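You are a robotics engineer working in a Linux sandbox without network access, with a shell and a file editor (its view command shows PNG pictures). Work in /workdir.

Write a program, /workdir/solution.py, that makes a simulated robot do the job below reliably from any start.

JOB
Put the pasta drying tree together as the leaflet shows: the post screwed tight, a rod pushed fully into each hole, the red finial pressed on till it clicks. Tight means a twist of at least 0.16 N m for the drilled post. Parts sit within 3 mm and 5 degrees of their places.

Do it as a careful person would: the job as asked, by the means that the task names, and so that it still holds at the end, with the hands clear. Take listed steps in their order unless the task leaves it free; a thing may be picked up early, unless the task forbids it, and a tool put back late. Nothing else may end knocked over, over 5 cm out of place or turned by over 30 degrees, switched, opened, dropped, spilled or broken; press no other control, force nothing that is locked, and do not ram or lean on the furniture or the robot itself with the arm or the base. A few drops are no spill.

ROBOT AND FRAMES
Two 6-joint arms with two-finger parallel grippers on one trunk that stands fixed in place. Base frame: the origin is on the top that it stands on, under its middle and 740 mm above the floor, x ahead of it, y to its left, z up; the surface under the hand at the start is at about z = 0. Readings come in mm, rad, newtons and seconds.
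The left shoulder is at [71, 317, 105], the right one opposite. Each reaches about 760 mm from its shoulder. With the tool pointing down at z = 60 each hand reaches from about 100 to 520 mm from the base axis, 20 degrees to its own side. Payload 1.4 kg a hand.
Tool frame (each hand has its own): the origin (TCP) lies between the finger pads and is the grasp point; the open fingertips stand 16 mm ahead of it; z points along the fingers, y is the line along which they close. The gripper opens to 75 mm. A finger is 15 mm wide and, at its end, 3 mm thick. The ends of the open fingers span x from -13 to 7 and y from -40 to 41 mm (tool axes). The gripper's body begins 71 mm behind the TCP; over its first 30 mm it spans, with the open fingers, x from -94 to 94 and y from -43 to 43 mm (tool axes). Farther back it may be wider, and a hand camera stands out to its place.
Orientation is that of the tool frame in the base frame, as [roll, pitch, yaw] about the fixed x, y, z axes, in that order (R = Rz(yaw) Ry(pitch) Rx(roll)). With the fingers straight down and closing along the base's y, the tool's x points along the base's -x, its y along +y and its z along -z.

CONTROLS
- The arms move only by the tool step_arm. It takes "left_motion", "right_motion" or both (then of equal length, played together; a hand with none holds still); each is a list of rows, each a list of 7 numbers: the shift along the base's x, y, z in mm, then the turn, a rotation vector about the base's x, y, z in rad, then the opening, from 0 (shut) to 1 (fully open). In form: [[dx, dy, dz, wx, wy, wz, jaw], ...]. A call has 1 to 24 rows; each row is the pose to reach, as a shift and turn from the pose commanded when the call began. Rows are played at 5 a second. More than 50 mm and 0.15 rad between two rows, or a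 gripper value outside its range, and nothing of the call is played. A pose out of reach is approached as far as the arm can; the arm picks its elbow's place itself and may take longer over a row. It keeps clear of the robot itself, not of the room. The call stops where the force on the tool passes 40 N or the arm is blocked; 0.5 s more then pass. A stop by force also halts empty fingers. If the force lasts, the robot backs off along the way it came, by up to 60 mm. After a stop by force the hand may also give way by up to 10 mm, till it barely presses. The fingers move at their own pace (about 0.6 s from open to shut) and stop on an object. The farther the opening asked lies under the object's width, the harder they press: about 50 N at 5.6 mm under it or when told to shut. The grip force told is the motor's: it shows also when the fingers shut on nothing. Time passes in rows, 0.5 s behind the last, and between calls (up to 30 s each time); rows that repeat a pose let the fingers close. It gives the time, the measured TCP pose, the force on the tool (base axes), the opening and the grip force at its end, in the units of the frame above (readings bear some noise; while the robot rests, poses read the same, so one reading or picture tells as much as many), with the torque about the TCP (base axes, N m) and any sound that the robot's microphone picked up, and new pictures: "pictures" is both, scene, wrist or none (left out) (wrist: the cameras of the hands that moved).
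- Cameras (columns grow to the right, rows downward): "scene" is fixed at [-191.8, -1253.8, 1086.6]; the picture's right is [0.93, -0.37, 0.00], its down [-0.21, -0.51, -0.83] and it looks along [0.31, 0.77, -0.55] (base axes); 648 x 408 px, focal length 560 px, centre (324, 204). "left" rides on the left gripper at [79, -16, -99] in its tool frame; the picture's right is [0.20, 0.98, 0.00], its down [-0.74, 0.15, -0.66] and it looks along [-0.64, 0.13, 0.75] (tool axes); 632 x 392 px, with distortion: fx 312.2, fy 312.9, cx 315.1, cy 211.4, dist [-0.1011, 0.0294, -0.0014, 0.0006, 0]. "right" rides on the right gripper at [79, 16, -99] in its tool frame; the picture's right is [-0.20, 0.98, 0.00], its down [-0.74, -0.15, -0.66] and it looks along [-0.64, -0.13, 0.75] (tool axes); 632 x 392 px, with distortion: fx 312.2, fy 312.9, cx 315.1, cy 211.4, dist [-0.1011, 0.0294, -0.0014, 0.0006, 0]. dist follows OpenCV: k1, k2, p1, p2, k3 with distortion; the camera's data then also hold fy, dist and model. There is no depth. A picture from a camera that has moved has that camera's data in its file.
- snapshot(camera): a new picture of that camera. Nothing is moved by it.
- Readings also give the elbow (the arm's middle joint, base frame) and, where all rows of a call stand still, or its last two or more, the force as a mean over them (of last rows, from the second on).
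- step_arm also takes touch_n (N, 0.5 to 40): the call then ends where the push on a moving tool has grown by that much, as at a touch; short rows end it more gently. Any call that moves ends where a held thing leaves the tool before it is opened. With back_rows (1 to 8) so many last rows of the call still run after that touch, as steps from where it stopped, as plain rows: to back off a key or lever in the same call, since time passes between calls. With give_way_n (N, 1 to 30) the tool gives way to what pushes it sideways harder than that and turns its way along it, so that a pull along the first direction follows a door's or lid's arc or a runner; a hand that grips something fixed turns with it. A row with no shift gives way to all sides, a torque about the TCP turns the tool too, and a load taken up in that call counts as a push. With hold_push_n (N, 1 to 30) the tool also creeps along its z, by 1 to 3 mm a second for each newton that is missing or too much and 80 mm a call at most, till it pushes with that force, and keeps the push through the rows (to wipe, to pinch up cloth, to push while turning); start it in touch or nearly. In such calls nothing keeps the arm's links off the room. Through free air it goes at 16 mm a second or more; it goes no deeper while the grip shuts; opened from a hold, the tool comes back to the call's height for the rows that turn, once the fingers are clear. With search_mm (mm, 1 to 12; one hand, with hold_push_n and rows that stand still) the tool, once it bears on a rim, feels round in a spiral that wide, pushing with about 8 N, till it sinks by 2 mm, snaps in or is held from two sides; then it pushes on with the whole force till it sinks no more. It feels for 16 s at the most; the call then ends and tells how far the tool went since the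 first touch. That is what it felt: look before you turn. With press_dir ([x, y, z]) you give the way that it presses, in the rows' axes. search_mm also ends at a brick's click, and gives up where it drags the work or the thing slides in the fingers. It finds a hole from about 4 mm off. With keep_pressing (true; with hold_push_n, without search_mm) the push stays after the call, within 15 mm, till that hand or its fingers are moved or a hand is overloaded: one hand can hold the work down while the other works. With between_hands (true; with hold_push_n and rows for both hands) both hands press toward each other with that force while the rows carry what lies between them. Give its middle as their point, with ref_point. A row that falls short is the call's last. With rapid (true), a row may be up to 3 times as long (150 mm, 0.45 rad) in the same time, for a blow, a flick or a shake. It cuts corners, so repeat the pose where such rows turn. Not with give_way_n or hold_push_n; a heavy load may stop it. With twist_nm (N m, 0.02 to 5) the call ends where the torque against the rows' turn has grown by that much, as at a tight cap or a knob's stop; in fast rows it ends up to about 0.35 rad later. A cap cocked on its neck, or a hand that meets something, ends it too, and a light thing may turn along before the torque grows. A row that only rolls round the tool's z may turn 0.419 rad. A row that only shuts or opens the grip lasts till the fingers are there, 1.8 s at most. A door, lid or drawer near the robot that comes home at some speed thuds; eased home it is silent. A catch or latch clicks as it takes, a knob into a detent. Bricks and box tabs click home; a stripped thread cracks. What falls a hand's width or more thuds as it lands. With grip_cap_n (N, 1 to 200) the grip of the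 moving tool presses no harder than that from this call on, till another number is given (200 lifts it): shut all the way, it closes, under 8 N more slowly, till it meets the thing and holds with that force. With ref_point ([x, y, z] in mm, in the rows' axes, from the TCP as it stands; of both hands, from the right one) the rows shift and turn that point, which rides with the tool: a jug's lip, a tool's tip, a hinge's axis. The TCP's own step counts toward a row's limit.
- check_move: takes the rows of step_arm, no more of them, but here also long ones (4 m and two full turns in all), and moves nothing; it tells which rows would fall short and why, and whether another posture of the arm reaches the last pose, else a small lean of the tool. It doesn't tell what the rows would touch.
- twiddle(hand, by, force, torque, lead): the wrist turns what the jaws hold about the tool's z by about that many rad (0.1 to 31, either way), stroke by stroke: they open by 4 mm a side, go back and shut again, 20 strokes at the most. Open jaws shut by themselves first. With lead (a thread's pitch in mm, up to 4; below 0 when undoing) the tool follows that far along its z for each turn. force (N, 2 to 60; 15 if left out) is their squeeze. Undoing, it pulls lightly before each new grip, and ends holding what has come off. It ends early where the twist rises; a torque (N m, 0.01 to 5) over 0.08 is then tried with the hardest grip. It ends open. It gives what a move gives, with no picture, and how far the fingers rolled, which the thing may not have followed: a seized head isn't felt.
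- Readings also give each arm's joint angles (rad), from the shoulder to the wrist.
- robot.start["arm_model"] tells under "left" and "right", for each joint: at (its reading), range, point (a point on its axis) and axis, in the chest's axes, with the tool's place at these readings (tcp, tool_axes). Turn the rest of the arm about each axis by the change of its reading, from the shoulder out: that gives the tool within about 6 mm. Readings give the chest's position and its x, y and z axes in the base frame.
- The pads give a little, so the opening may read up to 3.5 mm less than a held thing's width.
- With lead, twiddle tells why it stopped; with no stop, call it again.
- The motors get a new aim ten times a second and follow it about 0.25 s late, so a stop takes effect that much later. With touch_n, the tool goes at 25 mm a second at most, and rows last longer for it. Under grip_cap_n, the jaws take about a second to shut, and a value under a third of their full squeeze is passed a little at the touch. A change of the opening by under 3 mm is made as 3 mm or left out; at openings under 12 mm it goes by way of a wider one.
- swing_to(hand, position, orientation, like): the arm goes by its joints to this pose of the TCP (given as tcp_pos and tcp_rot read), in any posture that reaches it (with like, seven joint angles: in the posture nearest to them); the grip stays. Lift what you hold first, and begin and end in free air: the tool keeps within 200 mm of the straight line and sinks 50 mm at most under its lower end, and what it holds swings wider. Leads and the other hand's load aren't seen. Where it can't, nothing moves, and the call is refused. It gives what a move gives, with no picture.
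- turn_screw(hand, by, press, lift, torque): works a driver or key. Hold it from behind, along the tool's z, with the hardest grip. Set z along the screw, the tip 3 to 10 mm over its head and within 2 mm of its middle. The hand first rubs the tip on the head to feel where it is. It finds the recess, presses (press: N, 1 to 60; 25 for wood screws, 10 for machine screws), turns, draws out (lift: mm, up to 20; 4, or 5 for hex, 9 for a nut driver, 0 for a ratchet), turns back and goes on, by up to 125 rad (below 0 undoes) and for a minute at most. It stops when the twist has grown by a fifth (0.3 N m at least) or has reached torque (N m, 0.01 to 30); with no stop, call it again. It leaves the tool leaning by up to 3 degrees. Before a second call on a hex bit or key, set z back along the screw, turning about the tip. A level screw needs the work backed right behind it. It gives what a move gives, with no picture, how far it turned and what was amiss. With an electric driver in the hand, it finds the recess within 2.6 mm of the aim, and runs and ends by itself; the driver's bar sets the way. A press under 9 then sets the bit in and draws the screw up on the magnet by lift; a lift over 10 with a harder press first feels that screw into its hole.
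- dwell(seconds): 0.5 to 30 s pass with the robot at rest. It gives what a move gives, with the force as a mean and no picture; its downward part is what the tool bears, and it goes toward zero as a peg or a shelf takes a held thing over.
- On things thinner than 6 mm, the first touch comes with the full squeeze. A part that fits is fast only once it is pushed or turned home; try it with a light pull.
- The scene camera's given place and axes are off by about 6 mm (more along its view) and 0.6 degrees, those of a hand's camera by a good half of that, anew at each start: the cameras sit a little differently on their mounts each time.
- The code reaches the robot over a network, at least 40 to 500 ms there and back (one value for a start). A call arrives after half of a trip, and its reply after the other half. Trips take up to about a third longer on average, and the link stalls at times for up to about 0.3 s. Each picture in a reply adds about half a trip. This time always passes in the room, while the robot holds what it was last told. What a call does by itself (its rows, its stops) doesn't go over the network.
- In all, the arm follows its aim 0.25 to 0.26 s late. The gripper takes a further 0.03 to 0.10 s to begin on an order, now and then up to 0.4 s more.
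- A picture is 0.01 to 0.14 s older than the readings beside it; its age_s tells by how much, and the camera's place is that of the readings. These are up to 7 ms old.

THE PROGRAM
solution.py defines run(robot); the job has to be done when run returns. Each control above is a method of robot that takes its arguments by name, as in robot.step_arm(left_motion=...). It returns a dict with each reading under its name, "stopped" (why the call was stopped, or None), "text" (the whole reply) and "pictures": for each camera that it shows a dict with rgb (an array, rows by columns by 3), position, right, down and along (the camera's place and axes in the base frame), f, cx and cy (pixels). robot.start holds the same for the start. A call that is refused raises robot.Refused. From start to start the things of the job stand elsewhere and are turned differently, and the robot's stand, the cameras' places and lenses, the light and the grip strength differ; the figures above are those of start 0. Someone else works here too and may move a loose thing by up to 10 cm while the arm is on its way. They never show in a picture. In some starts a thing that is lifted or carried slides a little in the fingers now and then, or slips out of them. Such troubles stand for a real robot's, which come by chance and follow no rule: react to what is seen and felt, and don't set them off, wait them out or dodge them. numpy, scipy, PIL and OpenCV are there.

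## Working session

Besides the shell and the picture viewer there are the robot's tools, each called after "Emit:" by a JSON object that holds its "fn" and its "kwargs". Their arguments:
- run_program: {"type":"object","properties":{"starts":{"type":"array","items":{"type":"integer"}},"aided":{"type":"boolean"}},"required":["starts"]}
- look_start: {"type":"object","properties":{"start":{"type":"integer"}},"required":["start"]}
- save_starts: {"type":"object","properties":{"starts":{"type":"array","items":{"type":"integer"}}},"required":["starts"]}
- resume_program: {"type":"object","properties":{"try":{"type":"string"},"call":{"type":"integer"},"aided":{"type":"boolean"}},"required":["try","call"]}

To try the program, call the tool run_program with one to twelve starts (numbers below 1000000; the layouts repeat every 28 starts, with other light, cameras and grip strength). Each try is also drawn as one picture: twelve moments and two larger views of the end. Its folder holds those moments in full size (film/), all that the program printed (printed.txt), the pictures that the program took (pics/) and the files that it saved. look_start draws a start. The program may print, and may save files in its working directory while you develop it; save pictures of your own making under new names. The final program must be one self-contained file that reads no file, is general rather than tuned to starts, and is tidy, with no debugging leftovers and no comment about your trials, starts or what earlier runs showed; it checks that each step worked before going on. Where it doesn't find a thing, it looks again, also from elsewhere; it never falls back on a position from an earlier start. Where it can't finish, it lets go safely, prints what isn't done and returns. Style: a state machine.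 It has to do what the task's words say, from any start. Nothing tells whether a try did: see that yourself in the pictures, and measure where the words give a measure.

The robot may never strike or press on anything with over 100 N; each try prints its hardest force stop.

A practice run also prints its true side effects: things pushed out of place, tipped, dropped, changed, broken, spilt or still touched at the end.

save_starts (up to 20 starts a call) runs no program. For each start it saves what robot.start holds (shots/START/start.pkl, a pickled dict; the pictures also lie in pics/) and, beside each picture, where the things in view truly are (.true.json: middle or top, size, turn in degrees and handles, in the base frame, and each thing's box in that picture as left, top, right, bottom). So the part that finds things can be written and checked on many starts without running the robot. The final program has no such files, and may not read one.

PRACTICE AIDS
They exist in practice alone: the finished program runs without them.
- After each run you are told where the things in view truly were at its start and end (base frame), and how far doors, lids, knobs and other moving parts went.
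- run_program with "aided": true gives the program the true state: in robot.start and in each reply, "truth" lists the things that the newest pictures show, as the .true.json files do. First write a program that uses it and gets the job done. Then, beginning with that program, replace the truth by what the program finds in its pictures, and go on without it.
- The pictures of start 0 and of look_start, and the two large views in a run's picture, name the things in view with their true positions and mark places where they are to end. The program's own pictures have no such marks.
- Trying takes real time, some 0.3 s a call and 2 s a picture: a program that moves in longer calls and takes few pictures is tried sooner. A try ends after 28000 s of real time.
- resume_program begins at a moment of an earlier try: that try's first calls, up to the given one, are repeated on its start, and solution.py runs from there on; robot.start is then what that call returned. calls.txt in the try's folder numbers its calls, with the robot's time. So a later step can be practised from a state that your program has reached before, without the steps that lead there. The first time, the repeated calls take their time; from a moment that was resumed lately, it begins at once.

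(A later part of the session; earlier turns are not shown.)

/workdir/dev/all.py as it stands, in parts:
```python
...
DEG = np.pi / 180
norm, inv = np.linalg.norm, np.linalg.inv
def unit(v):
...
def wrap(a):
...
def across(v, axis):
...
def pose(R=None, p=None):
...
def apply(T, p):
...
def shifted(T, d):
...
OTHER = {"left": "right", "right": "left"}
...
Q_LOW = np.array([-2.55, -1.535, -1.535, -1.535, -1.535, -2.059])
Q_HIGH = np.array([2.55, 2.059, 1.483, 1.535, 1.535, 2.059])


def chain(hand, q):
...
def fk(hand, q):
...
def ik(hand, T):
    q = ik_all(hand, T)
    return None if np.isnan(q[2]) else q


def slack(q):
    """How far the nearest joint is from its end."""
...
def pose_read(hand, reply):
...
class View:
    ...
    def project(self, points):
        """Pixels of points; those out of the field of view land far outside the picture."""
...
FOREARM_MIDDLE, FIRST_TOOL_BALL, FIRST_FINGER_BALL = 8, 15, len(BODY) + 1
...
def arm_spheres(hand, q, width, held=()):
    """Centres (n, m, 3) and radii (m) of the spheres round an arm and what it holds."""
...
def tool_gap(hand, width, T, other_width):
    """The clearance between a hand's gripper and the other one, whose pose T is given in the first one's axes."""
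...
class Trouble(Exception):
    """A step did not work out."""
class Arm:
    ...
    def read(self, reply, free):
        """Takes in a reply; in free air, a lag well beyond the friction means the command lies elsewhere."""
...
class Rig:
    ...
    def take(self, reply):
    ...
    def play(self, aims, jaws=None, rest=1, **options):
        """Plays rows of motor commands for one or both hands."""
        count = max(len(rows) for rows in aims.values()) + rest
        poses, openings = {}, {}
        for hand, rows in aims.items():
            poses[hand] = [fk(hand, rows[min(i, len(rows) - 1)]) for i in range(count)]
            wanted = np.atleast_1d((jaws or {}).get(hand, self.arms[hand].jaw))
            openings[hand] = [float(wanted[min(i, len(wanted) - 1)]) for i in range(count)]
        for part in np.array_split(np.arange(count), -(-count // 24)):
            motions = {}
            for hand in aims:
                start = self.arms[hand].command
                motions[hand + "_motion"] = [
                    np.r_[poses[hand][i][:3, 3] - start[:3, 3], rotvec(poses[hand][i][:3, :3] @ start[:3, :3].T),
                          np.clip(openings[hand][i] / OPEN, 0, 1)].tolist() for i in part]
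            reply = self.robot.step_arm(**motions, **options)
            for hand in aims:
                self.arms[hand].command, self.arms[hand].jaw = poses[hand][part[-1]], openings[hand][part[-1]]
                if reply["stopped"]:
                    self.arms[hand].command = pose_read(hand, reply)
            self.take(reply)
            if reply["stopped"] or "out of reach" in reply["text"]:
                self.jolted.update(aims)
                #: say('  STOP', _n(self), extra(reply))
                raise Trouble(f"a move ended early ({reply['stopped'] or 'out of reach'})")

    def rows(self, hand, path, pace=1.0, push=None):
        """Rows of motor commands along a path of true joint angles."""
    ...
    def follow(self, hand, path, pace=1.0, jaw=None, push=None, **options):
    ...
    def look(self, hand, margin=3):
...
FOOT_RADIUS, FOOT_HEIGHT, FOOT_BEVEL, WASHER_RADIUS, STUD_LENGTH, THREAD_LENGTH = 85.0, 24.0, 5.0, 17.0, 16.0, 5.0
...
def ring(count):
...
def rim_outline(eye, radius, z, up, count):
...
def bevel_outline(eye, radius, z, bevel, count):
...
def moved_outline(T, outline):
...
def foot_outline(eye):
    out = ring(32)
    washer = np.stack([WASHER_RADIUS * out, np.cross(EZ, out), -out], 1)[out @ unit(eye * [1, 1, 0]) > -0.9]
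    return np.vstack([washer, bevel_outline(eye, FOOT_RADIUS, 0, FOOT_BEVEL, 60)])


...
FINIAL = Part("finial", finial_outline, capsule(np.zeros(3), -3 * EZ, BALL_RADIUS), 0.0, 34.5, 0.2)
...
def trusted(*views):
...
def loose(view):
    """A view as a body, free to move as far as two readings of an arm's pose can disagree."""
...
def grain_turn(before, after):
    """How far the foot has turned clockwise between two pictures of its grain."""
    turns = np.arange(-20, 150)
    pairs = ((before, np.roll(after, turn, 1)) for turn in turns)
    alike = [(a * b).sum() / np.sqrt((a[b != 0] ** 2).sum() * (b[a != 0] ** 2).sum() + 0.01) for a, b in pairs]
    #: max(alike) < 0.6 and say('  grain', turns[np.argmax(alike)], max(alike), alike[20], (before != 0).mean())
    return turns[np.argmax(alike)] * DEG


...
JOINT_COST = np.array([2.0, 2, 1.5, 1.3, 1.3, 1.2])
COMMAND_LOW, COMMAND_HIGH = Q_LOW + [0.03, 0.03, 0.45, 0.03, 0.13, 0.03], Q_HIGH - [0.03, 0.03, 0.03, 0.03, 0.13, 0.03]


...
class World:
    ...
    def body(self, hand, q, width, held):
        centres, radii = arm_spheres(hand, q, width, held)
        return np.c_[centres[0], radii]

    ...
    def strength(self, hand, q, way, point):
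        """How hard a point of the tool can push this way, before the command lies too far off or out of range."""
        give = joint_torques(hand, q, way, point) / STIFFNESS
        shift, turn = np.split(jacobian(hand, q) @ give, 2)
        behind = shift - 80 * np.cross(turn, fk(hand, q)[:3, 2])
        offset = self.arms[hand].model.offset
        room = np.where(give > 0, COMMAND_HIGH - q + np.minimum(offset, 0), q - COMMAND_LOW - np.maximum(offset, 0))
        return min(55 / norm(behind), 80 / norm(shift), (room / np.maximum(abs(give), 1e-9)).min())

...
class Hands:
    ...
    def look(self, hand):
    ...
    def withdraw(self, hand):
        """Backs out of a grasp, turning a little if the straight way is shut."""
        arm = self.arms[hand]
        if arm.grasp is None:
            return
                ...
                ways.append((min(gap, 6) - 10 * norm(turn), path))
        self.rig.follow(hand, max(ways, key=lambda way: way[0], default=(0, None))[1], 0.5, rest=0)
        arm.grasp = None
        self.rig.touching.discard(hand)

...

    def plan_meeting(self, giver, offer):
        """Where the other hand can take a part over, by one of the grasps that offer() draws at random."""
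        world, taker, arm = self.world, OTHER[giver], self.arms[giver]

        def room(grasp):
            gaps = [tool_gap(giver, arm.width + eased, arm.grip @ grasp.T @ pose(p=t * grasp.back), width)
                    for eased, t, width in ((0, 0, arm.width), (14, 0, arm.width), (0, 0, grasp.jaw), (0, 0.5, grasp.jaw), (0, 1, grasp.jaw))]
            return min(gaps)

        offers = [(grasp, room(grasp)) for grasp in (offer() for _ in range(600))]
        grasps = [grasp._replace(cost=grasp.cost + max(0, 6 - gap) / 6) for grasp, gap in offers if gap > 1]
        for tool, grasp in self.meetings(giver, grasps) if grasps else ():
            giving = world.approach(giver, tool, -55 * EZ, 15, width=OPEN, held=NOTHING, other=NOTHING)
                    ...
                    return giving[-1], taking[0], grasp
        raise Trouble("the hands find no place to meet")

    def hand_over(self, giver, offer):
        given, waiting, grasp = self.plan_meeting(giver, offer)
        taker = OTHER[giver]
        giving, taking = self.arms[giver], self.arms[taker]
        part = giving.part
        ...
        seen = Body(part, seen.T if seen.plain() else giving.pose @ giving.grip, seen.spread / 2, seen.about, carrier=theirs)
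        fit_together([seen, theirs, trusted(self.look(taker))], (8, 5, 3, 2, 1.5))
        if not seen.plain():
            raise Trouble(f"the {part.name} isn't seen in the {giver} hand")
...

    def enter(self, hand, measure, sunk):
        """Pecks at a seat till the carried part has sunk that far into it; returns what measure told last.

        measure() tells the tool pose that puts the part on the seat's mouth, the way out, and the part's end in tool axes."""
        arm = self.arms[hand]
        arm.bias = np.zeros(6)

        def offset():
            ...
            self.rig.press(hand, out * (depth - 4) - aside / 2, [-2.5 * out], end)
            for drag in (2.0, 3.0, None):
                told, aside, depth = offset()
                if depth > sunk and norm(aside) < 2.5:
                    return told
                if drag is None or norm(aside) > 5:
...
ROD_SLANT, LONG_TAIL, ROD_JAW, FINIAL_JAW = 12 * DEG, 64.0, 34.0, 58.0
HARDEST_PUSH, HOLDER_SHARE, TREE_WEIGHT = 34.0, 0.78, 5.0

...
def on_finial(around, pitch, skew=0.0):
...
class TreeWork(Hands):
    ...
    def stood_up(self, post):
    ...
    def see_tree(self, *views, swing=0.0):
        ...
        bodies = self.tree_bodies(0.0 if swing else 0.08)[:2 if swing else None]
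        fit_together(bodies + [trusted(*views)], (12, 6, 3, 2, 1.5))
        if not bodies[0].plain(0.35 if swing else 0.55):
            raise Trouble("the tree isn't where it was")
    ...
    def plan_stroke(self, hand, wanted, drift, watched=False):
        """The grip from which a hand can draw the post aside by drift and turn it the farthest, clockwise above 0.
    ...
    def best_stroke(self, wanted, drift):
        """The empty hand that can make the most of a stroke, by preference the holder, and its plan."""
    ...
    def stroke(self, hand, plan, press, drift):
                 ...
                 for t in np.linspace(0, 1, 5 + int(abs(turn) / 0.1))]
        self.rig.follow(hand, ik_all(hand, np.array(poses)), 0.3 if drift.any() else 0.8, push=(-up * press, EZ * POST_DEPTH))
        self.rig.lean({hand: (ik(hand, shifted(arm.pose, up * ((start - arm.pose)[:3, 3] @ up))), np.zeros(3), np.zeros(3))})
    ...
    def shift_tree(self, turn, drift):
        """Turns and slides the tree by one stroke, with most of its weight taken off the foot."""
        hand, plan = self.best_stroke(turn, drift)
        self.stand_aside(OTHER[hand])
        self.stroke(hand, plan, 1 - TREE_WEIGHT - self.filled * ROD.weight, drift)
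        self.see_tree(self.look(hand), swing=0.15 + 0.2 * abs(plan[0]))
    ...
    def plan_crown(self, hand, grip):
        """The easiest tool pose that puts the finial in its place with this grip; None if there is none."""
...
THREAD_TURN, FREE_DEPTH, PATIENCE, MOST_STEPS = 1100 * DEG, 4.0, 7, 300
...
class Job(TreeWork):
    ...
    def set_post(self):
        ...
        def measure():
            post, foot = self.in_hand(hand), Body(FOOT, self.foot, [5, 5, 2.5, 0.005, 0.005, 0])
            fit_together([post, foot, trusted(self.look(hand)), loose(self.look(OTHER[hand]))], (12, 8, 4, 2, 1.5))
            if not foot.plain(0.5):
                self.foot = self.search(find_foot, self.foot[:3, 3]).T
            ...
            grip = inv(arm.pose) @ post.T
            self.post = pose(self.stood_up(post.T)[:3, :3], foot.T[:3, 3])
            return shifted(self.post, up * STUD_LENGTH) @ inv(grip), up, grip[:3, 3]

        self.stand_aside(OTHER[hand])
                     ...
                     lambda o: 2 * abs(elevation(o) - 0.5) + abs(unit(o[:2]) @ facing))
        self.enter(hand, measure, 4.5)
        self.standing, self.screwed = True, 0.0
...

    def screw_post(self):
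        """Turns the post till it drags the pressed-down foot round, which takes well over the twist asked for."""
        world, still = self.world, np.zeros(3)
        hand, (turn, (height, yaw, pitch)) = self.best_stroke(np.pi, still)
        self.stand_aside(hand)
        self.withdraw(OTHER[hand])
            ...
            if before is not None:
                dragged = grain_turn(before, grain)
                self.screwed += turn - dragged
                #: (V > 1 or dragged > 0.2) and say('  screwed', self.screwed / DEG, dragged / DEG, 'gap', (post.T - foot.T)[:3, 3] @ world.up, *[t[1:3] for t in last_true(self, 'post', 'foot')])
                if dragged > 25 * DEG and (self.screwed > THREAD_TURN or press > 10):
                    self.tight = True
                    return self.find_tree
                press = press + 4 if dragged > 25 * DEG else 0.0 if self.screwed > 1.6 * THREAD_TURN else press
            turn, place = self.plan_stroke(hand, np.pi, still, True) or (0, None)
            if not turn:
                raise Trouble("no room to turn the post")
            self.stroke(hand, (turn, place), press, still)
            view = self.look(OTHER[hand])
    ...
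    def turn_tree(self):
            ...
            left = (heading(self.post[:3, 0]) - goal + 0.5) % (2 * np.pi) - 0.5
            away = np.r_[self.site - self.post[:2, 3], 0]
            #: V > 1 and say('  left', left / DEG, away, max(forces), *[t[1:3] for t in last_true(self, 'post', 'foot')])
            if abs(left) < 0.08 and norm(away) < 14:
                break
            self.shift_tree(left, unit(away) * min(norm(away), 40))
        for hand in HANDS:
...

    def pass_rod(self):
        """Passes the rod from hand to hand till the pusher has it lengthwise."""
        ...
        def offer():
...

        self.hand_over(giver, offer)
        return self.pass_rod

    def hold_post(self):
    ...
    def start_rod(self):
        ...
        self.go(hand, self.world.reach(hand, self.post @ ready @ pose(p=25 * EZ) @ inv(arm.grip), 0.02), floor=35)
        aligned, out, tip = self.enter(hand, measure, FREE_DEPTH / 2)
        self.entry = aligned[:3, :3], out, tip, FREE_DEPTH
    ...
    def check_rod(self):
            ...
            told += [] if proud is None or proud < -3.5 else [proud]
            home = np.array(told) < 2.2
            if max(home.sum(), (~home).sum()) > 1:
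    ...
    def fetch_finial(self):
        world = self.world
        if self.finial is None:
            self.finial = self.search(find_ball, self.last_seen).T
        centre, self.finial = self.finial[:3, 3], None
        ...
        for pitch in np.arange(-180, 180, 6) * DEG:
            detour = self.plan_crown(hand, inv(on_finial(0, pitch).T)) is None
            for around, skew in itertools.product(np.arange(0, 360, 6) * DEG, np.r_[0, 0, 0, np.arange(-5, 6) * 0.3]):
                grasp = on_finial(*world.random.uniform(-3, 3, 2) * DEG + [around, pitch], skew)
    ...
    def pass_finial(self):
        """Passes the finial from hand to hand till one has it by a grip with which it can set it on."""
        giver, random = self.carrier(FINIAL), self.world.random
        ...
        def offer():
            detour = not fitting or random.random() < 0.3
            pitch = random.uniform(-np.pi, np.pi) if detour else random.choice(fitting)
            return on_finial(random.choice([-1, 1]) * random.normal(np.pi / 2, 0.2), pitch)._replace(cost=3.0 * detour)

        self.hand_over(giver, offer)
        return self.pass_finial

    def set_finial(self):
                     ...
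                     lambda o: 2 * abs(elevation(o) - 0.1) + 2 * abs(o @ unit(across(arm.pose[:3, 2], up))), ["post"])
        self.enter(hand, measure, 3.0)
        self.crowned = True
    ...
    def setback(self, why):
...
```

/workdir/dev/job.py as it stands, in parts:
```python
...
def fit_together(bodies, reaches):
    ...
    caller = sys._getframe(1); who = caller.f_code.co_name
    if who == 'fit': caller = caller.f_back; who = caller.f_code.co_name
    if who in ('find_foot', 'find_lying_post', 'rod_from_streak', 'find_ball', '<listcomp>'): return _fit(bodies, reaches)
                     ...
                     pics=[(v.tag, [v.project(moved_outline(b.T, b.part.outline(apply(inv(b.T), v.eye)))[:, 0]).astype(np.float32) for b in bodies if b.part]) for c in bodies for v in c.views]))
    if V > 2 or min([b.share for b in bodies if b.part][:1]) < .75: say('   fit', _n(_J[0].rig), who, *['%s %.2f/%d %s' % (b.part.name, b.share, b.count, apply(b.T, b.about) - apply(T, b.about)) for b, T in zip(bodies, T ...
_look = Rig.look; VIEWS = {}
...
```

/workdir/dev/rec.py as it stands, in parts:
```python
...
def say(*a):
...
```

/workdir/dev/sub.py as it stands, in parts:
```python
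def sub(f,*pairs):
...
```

```bash
cd /workdir && python3 - <<'E'
exec(open('dev/sub.py').read())
sub('a','''Q_HIGH = np.array([2.55, 2.059, 1.483, 1.535, 1.535, 2.059])
''','''Q_HIGH = np.array([2.55, 2.059, 1.483, 1.535, 1.535, 2.059])
COMMAND_LOW, COMMAND_HIGH = Q_LOW + [0.01, 0.01, 0.43, 0.01, 0.11, 0.01], Q_HIGH - [0.01, 0.01, 0.01, 0.01, 0.11, 0.01]
''')
sub('f','''COMMAND_LOW, COMMAND_HIGH = Q_LOW + [0.03, 0.03, 0.45, 0.03, 0.13, 0.03], Q_HIGH - [0.03, 0.03, 0.03, 0.03, 0.13, 0.03]
''','','''q - COMMAND_LOW - np.maximum(offset, 0))''','''q - COMMAND_LOW - np.maximum(offset, 0)) - 0.02''',
'''        centres, radii = arm_spheres(hand, q, width, held)
        return np.c_[centres[0], radii]''','''        """An arm as spheres that the other one keeps off, its links by a wider berth than its tool."""
        centres, radii = arm_spheres(hand, q, width, held)
        return np.c_[centres[0], radii + 10 * (np.arange(len(radii)) < FOREARM_MIDDLE)]''')
sub('c','''[fk(hand, rows[min(i, len(rows) - 1)]) for i in range(count)]''','''[fk(hand, np.clip(rows[min(i, len(rows) - 1)], COMMAND_LOW, COMMAND_HIGH)) for i in range(count)]''',
'''            for hand in aims:
                self.arms[hand].command, self.arms[hand].jaw = poses[hand][part[-1]], openings[hand][part[-1]]
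                if reply["stopped"]:
                    self.arms[hand].command = pose_read(hand, reply)
            self.take(reply)
            if reply["stopped"] or "out of reach" in reply["text"]:
''','''            failure = reply["stopped"] or "out of reach" * ("out of reach" in reply["text"])
            for hand in aims:
                self.arms[hand].command = pose_read(hand, reply) if failure else poses[hand][part[-1]]
                self.arms[hand].jaw = openings[hand][part[-1]]
            self.take(reply)
            if failure:
''','''({reply['stopped'] or 'out of reach'})''','''({failure})''')
sub('e','''bevel_outline(eye, FOOT_RADIUS, 0, FOOT_BEVEL, 60)])''','''bevel_outline(eye, FOOT_RADIUS, 0, FOOT_BEVEL, 60), rim_outline(eye, FOOT_RADIUS, -FOOT_HEIGHT - 0.5, -1, 60)])''',
'''    """How far the foot has turned clockwise between two pictures of its grain."""''','''    """How far the foot has plainly turned clockwise between two pictures of its grain, and how well they match."""''',
'''    return turns[np.argmax(alike)] * DEG
''','''    plain = max(alike) > max(0.35, 0.2 + max(a for a, turn in zip(alike, turns) if abs(turn) < 9))
    return plain * turns[np.argmax(alike)] * DEG, max(alike)
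''')
sub('g','''        self.rig.follow(hand, max(ways, key=lambda way: way[0], default=(0, None))[1], 0.5, rest=0)
        arm.grasp = None
''','''        arm.grasp = arm.grasp._replace(back=0.6 * arm.grasp.back)
        self.rig.follow(hand, max(ways, key=lambda way: way[0], default=(0, None))[1], 0.5, rest=0)
        arm.grasp = None
''','''"""Backs out of a grasp, turning a little if the straight way is shut."""''','''"""Backs out of a grasp, turning a little if the straight way is shut. After a failure the next try goes less far."""''',
'''    def plan_meeting(self, giver, offer):
        """Where the other hand can take a part over, by one of the grasps that offer() draws at random."""
''','''    def plan_meeting(self, giver, offer):
        """Where the other hand can take a part over, by one of the grasps that offer() draws at random; None if nowhere."""
''','''            gaps = [tool_gap(giver, arm.width + eased, arm.grip @ grasp.T @ pose(p=t * grasp.back), width)
                    for eased, t, width in ((0, 0, arm.width), (14, 0, arm.width), (0, 0, grasp.jaw), (0, 0.5, grasp.jaw), (0, 1, grasp.jaw))]
            return min(gaps)
''','''            moments = [(0, 0, arm.width), (14, 0, arm.width)] + [(0, t, grasp.jaw) for t in np.linspace(0, 1, 7)]
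            return min(tool_gap(giver, arm.width + eased, arm.grip @ grasp.T @ pose(p=t * grasp.back), width) for eased, t, width in moments)
''','''        grasps = [grasp._replace(cost=grasp.cost + max(0, 6 - gap) / 6) for grasp, gap in offers if gap > 1]
''','''        least = 4.5 if arm.part is FINIAL else 1.0
        grasps = [grasp._replace(cost=grasp.cost + max(0, least + 5 - gap) / 6) for grasp, gap in offers if gap > least]
''','''        raise Trouble("the hands find no place to meet")

    def hand_over(self, giver, offer):
        given, waiting, grasp = self.plan_meeting(giver, offer)
''','''        return None

    def hand_over(self, giver, given, waiting, grasp):
''','''        fit_together([seen, theirs, trusted(self.look(taker))], (8, 5, 3, 2, 1.5))
''','''        fit_widely([seen, theirs, trusted(self.look(taker))], (8, 5, 3, 2, 1.5), 6 * np.vstack([np.eye(3), -np.eye(3)]))
''','''        """Pecks at a seat till the carried part has sunk that far into it; returns what measure told last.
''','''        """Pecks at a seat till the carried part has sunk into it: by sunk[0] at once, or by the next values after a drag or two.
''','''the way out, and the part's end in tool axes."""''','''the way out, and the part's end in tool axes.
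        Returns what it told last."""''','''            for drag in (2.0, 3.0, None):
                told, aside, depth = offset()
                if depth > sunk and norm(aside) < 2.5:
''','''            for least, drag in zip(sunk, (2.0, 3.0, None)):
                told, aside, depth = offset()
                if depth > least + 1.5 * max(norm(aside) - 1.3, 0) and norm(aside) < 5:
''')
sub('h','''TREE_WEIGHT = 34.0, 0.78, 5.0''','''TREE_WEIGHT = 34.0, 0.78, 6.5''','''1 - TREE_WEIGHT - self.filled''','''-TREE_WEIGHT - self.filled''',
'''with most of its weight taken''','''with its weight taken''',
'''        fit_together(bodies + [trusted(*views)], (12, 6, 3, 2, 1.5))
''','''        fit_widely(bodies + [trusted(*views)], (12, 6, 3, 2, 1.5), ROUND_ABOUT)
''','''HARDEST_PUSH, HOLDER_SHARE, TREE''','''ROUND_ABOUT = np.vstack([13 * ring(5), 26 * ring(9)])
HARDEST_PUSH, HOLDER_SHARE, TREE''')
sub('i','''            fit_together([post, foot, trusted(self.look(hand)), loose(self.look(OTHER[hand]))], (12, 8, 4, 2, 1.5))
''','''            fit_widely([foot, post, trusted(self.look(hand)), loose(self.look(OTHER[hand]))], (12, 8, 4, 2, 1.5), ROUND_ABOUT)
''','''            self.post = pose(self.stood_up(post.T)[:3, :3], foot.T[:3, 3])
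''','''            self.post = pose(self.stood_up(post.T)[:3, :3], foot.T[:3, 3])
            self.foot = shifted(self.foot, across((foot.T - self.foot)[:3, 3], up))
''','self.enter(hand, measure, 4.5)','self.enter(hand, measure, (4.5, 4.5, 4.5))','self.enter(hand, measure, FREE_DEPTH / 2)','self.enter(hand, measure, (2.0, 1.2, 0.3))','self.enter(hand, measure, 3.0)','self.enter(hand, measure, (3.0, 3.0, 2.5))',
'''        world, still = self.world, np.zeros(3)
        hand, (turn, (height, yaw, pitch)) = self.best_stroke(np.pi, still)
''','''        world = self.world
        hand, (turn, (height, yaw, pitch)) = self.best_stroke(np.pi, self.to_site(8))
''','''                dragged = grain_turn(before, grain)
''','''                dragged, match = grain_turn(before, grain)
''','''                if dragged > 25 * DEG and (self.screwed > THREAD_TURN or press > 10):
''','''                unseen = match < 0.5 and self.screwed > 2 * THREAD_TURN
                if unseen or dragged > 25 * DEG and (self.screwed > THREAD_TURN or press > 10):
''','''self.plan_stroke(hand, np.pi, still, True)''','''self.plan_stroke(hand, np.pi, self.to_site(8), True)''','''(turn, place), press, still)''','''(turn, place), press, self.to_site(8))''',
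'''which takes well over the twist asked for."""''','''which takes well over the twist asked for.

        If glare hides the foot's grain, it turns far longer than the thread is."""''',
'''    def screw_post(self):''','''    def to_site(self, most):
        """A step of at most this length towards the place where both arms can work on the tree."""
        away = np.r_[self.site - self.post[:2, 3], 0]
        return unit(away) * min(norm(away), most)

    def screw_post(self):''','''            away = np.r_[self.site - self.post[:2, 3], 0]
            #: V''','''            away = self.to_site(40)
            #: V''','''self.shift_tree(left, unit(away) * min(norm(away), 40))''','''self.shift_tree(left, away)''',
'''        self.hand_over(giver, offer)
        return self.pass_rod
''','''        return self.pass_over(giver, offer, self.pass_rod)
''','''    def pass_rod(self):''','''    def pass_over(self, giver, offer, then):
        meeting = self.plan_meeting(giver, offer)
        if meeting is None:
            self.setback("the hands find no way to meet")
            return self.put_back
        self.hand_over(giver, *meeting)
        return then

    def pass_rod(self):''','home = np.array(told) < 2.2','home = np.array(told) < 2.6',
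'''            detour = self.plan_crown(hand, inv(on_finial(0, pitch).T)) is None
''','''            detour = (self.plan_crown(hand, inv(on_finial(0, pitch).T)) is None) * (1 + abs(wrap(pitch + 2.2)))
''','''        """Passes the finial from hand to hand till one has it by a grip with which it can set it on."""''','''        """Passes the finial to the other hand, unless this one has it by a grip with which it can set it on."""''',
'''            detour = not fitting or random.random() < 0.3
            pitch = random.uniform(-np.pi, np.pi) if detour else random.choice(fitting)
            return on_finial(random.choice([-1, 1]) * random.normal(np.pi / 2, 0.2), pitch)._replace(cost=3.0 * detour)

        self.hand_over(giver, offer)
        return self.pass_finial
''','''            return on_finial(random.choice([-1, 1]) * random.normal(np.pi / 2, 0.2), random.choice(fitting or [0.4]))

        return self.pass_over(giver, offer, self.pass_finial)
''')
sub('h','0.3 if drift.any() else 0.8','0.8 if norm(drift) < 10 * abs(turn) else 0.3')
E
sed -i "s/if who == 'fit': caller/if who in ('fit', 'fit_widely'): caller/" dev/job.py
python3 - <<'E'
s=open('/workdir/dev/job.py').read()
s=s.replace("""    if V > 2 or min([b.share for b in bodies if b.part][:1]) < .75: say(""","""    if not QUIET: _tell(who, bodies, T0)
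QUIET = []; _wide = fit_widely
def fit_widely(bodies, reaches, shifts):
    import sys
    T0 = [b.T for b in bodies]; QUIET.append(1); n = len(FITS); _wide(bodies, reaches, shifts); QUIET.clear()
    del FITS[n + 1:]; FITS[-1].update(T=[b.T for b in bodies], q=[(b.share, b.count) for b in bodies], pics=[(v.tag, [v.project(moved_outline(b.T, b.part.outline(apply(inv(b.T), v.eye)))[:, 0]).astype(np.float32) for b in bodies if b.part]) for c in bodies for v in c.views])
    _tell(sys._getframe(1).f_code.co_name, bodies, T0)
def _tell(who, bodies, T0):
    if V > 2 or min([b.share for b in bodies if b.part][:1]) < .7: say(""")
open('/workdir/dev/job.py','w').write(s)
E
cat dry; timeout 560 ./dry 3 45 2>&1 | tail -30
```

```text
#!/bin/bash
cd /workdir; export OMP_NUM_THREADS=1; echo "$@" | tr ' ' '\n' | timeout 570 xargs -P2 -n1 python3 dev/dry.py 2>&1 | uniq -c | sed 's/^ *//' | cut -c1-220
1 Traceback (most recent call last):
1   File "/workdir/dev/dry.py", line 44, in <module>
1     C[st.__name__]+=1;st=J.step(st)
1                          ~~~~~~^^^^
1   File "/workdir/dev/all.py", line 2541, in step
1     state = state()
1   File "/workdir/dev/all.py", line 2154, in set_post
1     self.enter(hand, measure, (4.5, 4.5, 4.5))
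1     ~~~~~~~~~~^^^^^^^^^^^^^^^^^^^^^^^^^^^^^^^^
1   File "/workdir/dev/dry.py", line 21, in enter
1     told=mouth,out,end=measure();s.rig.creep(h,shifted(mouth,4*out),out,end);s.slide(h,shifted(mouth,-(sunk+2)*out));s.rig.touching.add(h);a=s.arms[h];a.grasp=Grasp(0,None,25*out@a.pose[:3,:3],a.width+25);return told
1                                                                                                        ~~~~^~
1 TypeError: can only concatenate tuple (not "int") to tuple
1 3 FAIL [] pass -1 find 0 sim 31 cpu 0
1 Traceback (most recent call last):
1   File "/workdir/dev/dry.py", line 44, in <module>
1     C[st.__name__]+=1;st=J.step(st)
1                          ~~~~~~^^^^
1   File "/workdir/dev/all.py", line 2541, in step
1     state = state()
1   File "/workdir/dev/all.py", line 2154, in set_post
1     self.enter(hand, measure, (4.5, 4.5, 4.5))
1     ~~~~~~~~~~^^^^^^^^^^^^^^^^^^^^^^^^^^^^^^^^
1   File "/workdir/dev/dry.py", line 21, in enter
1     told=mouth,out,end=measure();s.rig.creep(h,shifted(mouth,4*out),out,end);s.slide(h,shifted(mouth,-(sunk+2)*out));s.rig.touching.add(h);a=s.arms[h];a.grasp=Grasp(0,None,25*out@a.pose[:3,:3],a.width+25);return told
1                                                                                                        ~~~~^~
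1 TypeError: can only concatenate tuple (not "int") to tuple
1 45 FAIL [] pass -1 find 0 sim 31 cpu 0
```

```bash
cd /workdir && cat dev/dry.py | cut -c1-260; sed -i 's/-(sunk+2)\*out/-(sunk[0]+2)*out/' dev/dry.py
```

```text
__name__='x';exec(open('/workdir/dev/mock.py').read())
import lay,traceback
class Dry(Mock):
    def __init__(s,start):s.start=s.last=start;s.i=s.n=0;s.cmd={};s.t=0;s.part=None
    def step_arm(s,**a):
        r=Mock.step_arm(s,**a);s.t+=0.9+0.2*max(len(v) for v in a.values());r['stopped']=None;r['text']='click'
        for h in HANDS:
            if r[h+'_grip_width']==0:r[h+'_grip_width']=W.get(h,0)
        return r
W={}
def fit_together(bodies,reaches):
    for b in bodies:b.share,b.count=1,100
_co=Hands.close_on
def co(s,h,part,*a):W[h]=part.width;_co(s,h,part,*a)
Hands.close_on=co
def look(s,h,margin=3):
    s.robot.t+=.5;v=copy.copy(V0);v.place(s.arms[h].pose@s.arms[h].model.mount);return v
Rig.look=look;Rig.lean=Rig.press=lambda *a:None
_aim=Arm.aim_for;Arm.aim_for=lambda s,q,way,push=None:q-s.model.error(q,way,s.load(q))+STICTION*way
def enter(s,h,measure,sunk):
    told=mouth,out,end=measure();s.rig.creep(h,shifted(mouth,4*out),out,end);s.slide(h,shifted(mouth,-(sunk+2)*out));s.rig.touching.add(h);a=s.arms[h];a.grasp=Grasp(0,None,25*out@a.pose[:3,:3],a.width+25);return told
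Hands.enter=enter
def push_rod(s):
    a=s.arms[s.pusher];s.slide(s.pusher,shifted(a.pose,-s.entry[1]*(28 if s.proud is None else s.proud)));again=s.proud is None and s.filled==i%9;s.proud=6*again;s.needed=17;a.grasp=lengthwise(0,LONG_TAIL);a.carry();A.append(int(s.allowed))
    s.let_go(s.pusher);s.withdraw(s.pusher);s.let_go(s.holder);return s.check_rod
Job.push_rod=push_rod
Job.see_rod=lambda s,v:(s.post,s.post@seated_rod(s.filled),s.proud);Job.see_finial=lambda s,h:(s.post@CROWN,0)
grain_turn=lambda a,b:1.0*(J.screwed>1400*DEG);foot_grain=lambda *a:0
find_foot=lambda v:Body(FOOT,pose(p=J.post[:3,3]),1);find_ball=lambda v:Body(BALL,FIN,1);with_collar=lambda v,c:Body(BALL,FIN,1)
with_holes=lambda v,T,*a:(1,T);vote=lambda *a:np.ones(3);rod_contrast=lambda v,p,w:(np.zeros(p.shape[:-1]),0)
Job.best_rods=lambda s,v:[pose(frame_along(EX),[330,-SIDE[s.holder]*200,24])]
def setback(s,why):
    print('   !',st.__name__,s.filled,why,[(f.name,f.lineno) for f in traceback.extract_tb(getattr(why,'__traceback__',None))][1:]) if why!='the rod stands out' else 0;s.setbacks[s.stage()]+=3
Job.setback=setback
for i in map(int,sys.argv[1:]):
    T=lay.things(i%28);g=lambda n:[t for t in T if n in t['name'] and 'board' not in t['name']];V0=View(lay.S[i%28]['pictures']['left'],np.eye(4))
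    J=Job(Dry(lay.S[i%28]));J.rig.play({h:J.rig.rows(h,[HOME]) for h in HANDS});t0=time.time();A=[]
    J.foot=pose(p=np.r_[g('foot')[0]['centre'][:2],24]);p=g('post')[0];z=level((p['yaw']+90)*DEG);J.post=pose(frame_along(z)@rot(EZ*i),p['centre']-143.5*z)
    J.rods=[pose(frame_along(level(t['yaw']*DEG)),t['centre']) for t in g('rod')]
    f=(g('finial') or [dict(centre=[480,300,26],yaw=0,tilt=0)])[0];FIN=pose(rot(EZ*(f['yaw']*DEG+i//28))@rot(EY*DEG*[f.get('tilt',0),101,180][i//28]),f['centre']);J.finial=FIN;print(FIN) if os.environ.get('V') else 0
    st=J.fetch_post;C=collections.Counter()
    try:
        for n in range(200):
            C[st.__name__]+=1;st=J.step(st)
            if i>=28 and st==J.fetch_rod:J.filled=9;J.place_tree(J.post@pose(rot(-EZ*8*HOLE_STEP)));J.rods=[];st=J.retighten
            if st is None:break
    except Exception:traceback.print_exc()
    print(i,'done' if C['finish'] else 'FAIL',A,'pass',C['pass_finial']-1,'find',C['find_tree'],'sim',int(J.rig.robot.t),'cpu',int(time.time()-t0),flush=True)
```

```bash
cd /workdir && sed -i "s/'pass',C\['pass_finial'\]-1,/'pass',C['pass_finial']-1,'back',C['put_back'],/" dev/dry.py && (OMP_NUM_THREADS=1 nohup bash -c "for i in 3 45 17 19 0 7 28 30 33 36 39 42 56 58 61 64 67 70 73 4 12 25; do timeout 400 python3 dev/dry.py \$i; done" > /tmp/dry.txt 2>&1 &) ; python3 build.py dev/job.py 1800 V=2 SKIP_RODS=1
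```

```text
(no output)
```

Emit:
{"fn": "run_program", "kwargs": {"starts": [3,17,7], "aided": true}}

```text
start 3: the program ran to its end; ended at 839 s after 458 calls; force stops 0; side effects: none; picture: runs/031_start3/film.png
truly, at the start (base frame, mm): pasta tree foot middle [363.0, 230.0, 20.0], turned 2.0 degrees; beech rod middle [311.0, 414.0, 24.0], turned 0.0 degrees; beech rod middle [451.0, 445.0, 14.0], turned 92.0 degrees; beech rod middle [311.0, 504.0, 24.0], turned 0.0 degrees; beech rod middle [311.0, 549.0, 24.0], turned 0.0 degrees; beech rod middle [311.0, 594.0, 24.0], turned 0.0 degrees; beech rod middle [323.0, -93.0, 24.0], turned 2.0 degrees; beech rod middle [324.0, -138.0, 24.0], turned 2.0 degrees; beech rod middle [326.0, -183.0, 24.0], turned 2.0 degrees; beech rod middle [327.0, -228.0, 24.0], turned 2.0 degrees; drilled post middle [364.0, -25.0, 35.0], turned -88.0 degrees; red finial middle [578.0, 444.0, 18.0], turned -135.0 degrees; right rod board middle [364.0, -121.0, 18.0], turned -88.0 degrees; yellow t-shirt middle [598.0, 199.0, 32.0], its own corners (two of the hem, then the upper outer ends) [[519.0, 195.0, 1.0], [591.0, 203.0, 1.0], [647.0, 101.0, 1.0], [543.0, 276.0, 1.0]], the middle of its top edge [682.0, 177.0, 5.0], 21% lying open; left rod board middle [351.0, 514.0, 12.0], turned -90.0 degrees; pasta tree leaflet middle [665.0, -150.0, 133.0], turned -96.0 degrees
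truly, at the end (base frame, mm): pasta tree foot middle [361.0, 260.0, 20.0], turned -108.0 degrees; beech rod middle [311.0, 414.0, 24.0], turned 0.0 degrees; beech rod middle [450.0, 445.0, 14.0], turned 92.0 degrees; beech rod middle [311.0, 504.0, 24.0], turned 0.0 degrees; beech rod middle [311.0, 549.0, 24.0], turned 0.0 degrees; beech rod middle [311.0, 594.0, 24.0], turned 0.0 degrees; beech rod middle [323.0, -92.0, 24.0], turned 2.0 degrees; drilled post middle [361.0, 260.0, 168.0], turned 167.0 degrees; red finial middle [361.0, 260.0, 317.0], turned -169.0 degrees; left rod board middle [351.0, 514.0, 12.0], turned -90.0 degrees; right rod board middle [364.0, -120.0, 18.0], turned -88.0 degrees
Trouble: finial and post aren't seen together.
Trouble: finial and post aren't seen together.
Trouble: finial and post aren't seen together.
Trouble: finial and post aren't seen together.
Trouble: the finial doesn't find its seat.
Trouble: a move ended early (out of reach).
The tree is put together.

start 17: the program ran to its end; ended at 685 s after 336 calls; force stops 0; side effects: none; picture: runs/031_start17/film.png
truly, at the start (base frame, mm): pasta tree foot middle [317.0, 214.0, 20.0], turned 60.0 degrees; beech rod middle [400.0, 407.0, 24.0], turned -6.0 degrees; beech rod middle [405.0, 452.0, 24.0], turned -6.0 degrees; beech rod middle [409.0, 496.0, 24.0], turned -6.0 degrees; beech rod middle [414.0, 541.0, 24.0], turned -6.0 degrees; beech rod middle [418.0, 586.0, 24.0], turned -6.0 degrees; beech rod middle [325.0, -98.0, 24.0], turned 1.0 degrees; beech rod middle [326.0, -143.0, 24.0], turned 1.0 degrees; beech rod middle [326.0, -188.0, 24.0], turned 1.0 degrees; beech rod middle [327.0, -233.0, 24.0], turned 1.0 degrees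; drilled post middle [367.0, -31.0, 35.0], turned -89.0 degrees; red finial middle [693.0, 400.0, 18.0], turned 18.0 degrees; right rod board middle [365.0, -127.0, 18.0], turned -89.0 degrees; left rod board middle [450.0, 502.0, 12.0], turned -96.0 degrees; pasta tree leaflet middle [681.0, -146.0, 133.0], turned -90.0 degrees
truly, at the end (base frame, mm): pasta tree foot middle [339.0, 198.0, 20.0], turned -71.0 degrees; beech rod middle [400.0, 407.0, 24.0], turned -6.0 degrees; beech rod middle [405.0, 452.0, 24.0], turned -6.0 degrees; beech rod middle [409.0, 496.0, 24.0], turned -6.0 degrees; beech rod middle [414.0, 541.0, 24.0], turned -6.0 degrees; beech rod middle [418.0, 586.0, 24.0], turned -6.0 degrees; beech rod middle [327.0, -100.0, 24.0], turned 1.0 degrees; beech rod middle [328.0, -145.0, 24.0], turned 1.0 degrees; beech rod middle [329.0, -190.0, 24.0], turned 1.0 degrees; drilled post middle [339.0, 198.0, 168.0], turned -163.0 degrees; red finial middle [339.0, 198.0, 317.0], turned -32.0 degrees; left rod board middle [450.0, 502.0, 12.0], turned -96.0 degrees; right rod board middle [368.0, -128.0, 18.0], turned -89.0 degrees
Trouble: the hands find no way to meet.
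Trouble: the hands find no way to meet.
Trouble: the hands find no way to meet.
The tree is put together.

start 7: the program ran to its end; ended at 939 s after 422 calls; force stops 0; side effects: none; picture: runs/031_start7/film.png
truly, at the start (base frame, mm): pasta tree foot middle [269.0, -92.0, 20.0], turned 44.0 degrees; beech rod middle [300.0, 156.0, 24.0], turned 0.0 degrees; beech rod middle [447.0, 343.0, 14.0], turned -70.0 degrees; beech rod middle [300.0, 246.0, 24.0], turned 0.0 degrees; beech rod middle [300.0, 291.0, 24.0], turned 0.0 degrees; beech rod middle [226.0, 361.0, 14.0], turned 15.0 degrees; beech rod middle [300.0, -346.0, 24.0], turned 0.0 degrees; beech rod middle [300.0, -391.0, 24.0], turned 0.0 degrees; beech rod middle [300.0, -436.0, 24.0], turned 0.0 degrees; beech rod middle [300.0, -481.0, 24.0], turned 0.0 degrees; drilled post middle [343.0, -279.0, 35.0], turned -90.0 degrees; red finial middle [174.0, 81.0, 18.0], turned 82.0 degrees; left rod board middle [340.0, 255.0, 12.0], turned -90.0 degrees; right rod board middle [340.0, -375.0, 18.0], turned -90.0 degrees; pasta tree leaflet middle [630.0, -430.0, 133.0], turned -90.0 degrees; yellow t-shirt middle [548.0, -51.0, 32.0], its own corners (two of the hem, then the upper outer ends) [[469.0, -55.0, 1.0], [541.0, -47.0, 1.0], [597.0, -149.0, 1.0], [493.0, 26.0, 1.0]], the middle of its top edge [632.0, -73.0, 5.0], 21% lying open
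truly, at the end (base frame, mm): pasta tree foot middle [288.0, -72.0, 20.0], turned 8.0 degrees; beech rod middle [300.0, 156.0, 24.0], turned 0.0 degrees; beech rod middle [447.0, 343.0, 14.0], turned -70.0 degrees; beech rod middle [300.0, 246.0, 24.0], turned 0.0 degrees; beech rod middle [300.0, 291.0, 24.0], turned 0.0 degrees; beech rod middle [226.0, 361.0, 14.0], turned 15.0 degrees; beech rod middle [300.0, -345.0, 24.0], turned 0.0 degrees; beech rod middle [300.0, -390.0, 24.0], turned 0.0 degrees; beech rod middle [300.0, -435.0, 24.0], turned 0.0 degrees; beech rod middle [300.0, -480.0, 24.0], turned 0.0 degrees; drilled post middle [288.0, -72.0, 168.0], turned -85.0 degrees; red finial middle [288.0, -72.0, 317.0], turned 58.0 degrees; right rod board middle [340.0, -374.0, 18.0], turned -90.0 degrees; left rod board middle [340.0, 255.0, 12.0], turned -90.0 degrees; pasta tree leaflet middle [630.0, -430.0, 133.0], turned -90.0 degrees
Trouble: the hands find no way to meet.
Trouble: finial and post aren't seen together.
Trouble: finial and post aren't seen together.
Trouble: finial and post aren't seen together.
Trouble: the hands find no way to meet.
Trouble: the hands find no way to meet.
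The tree is put together.
```

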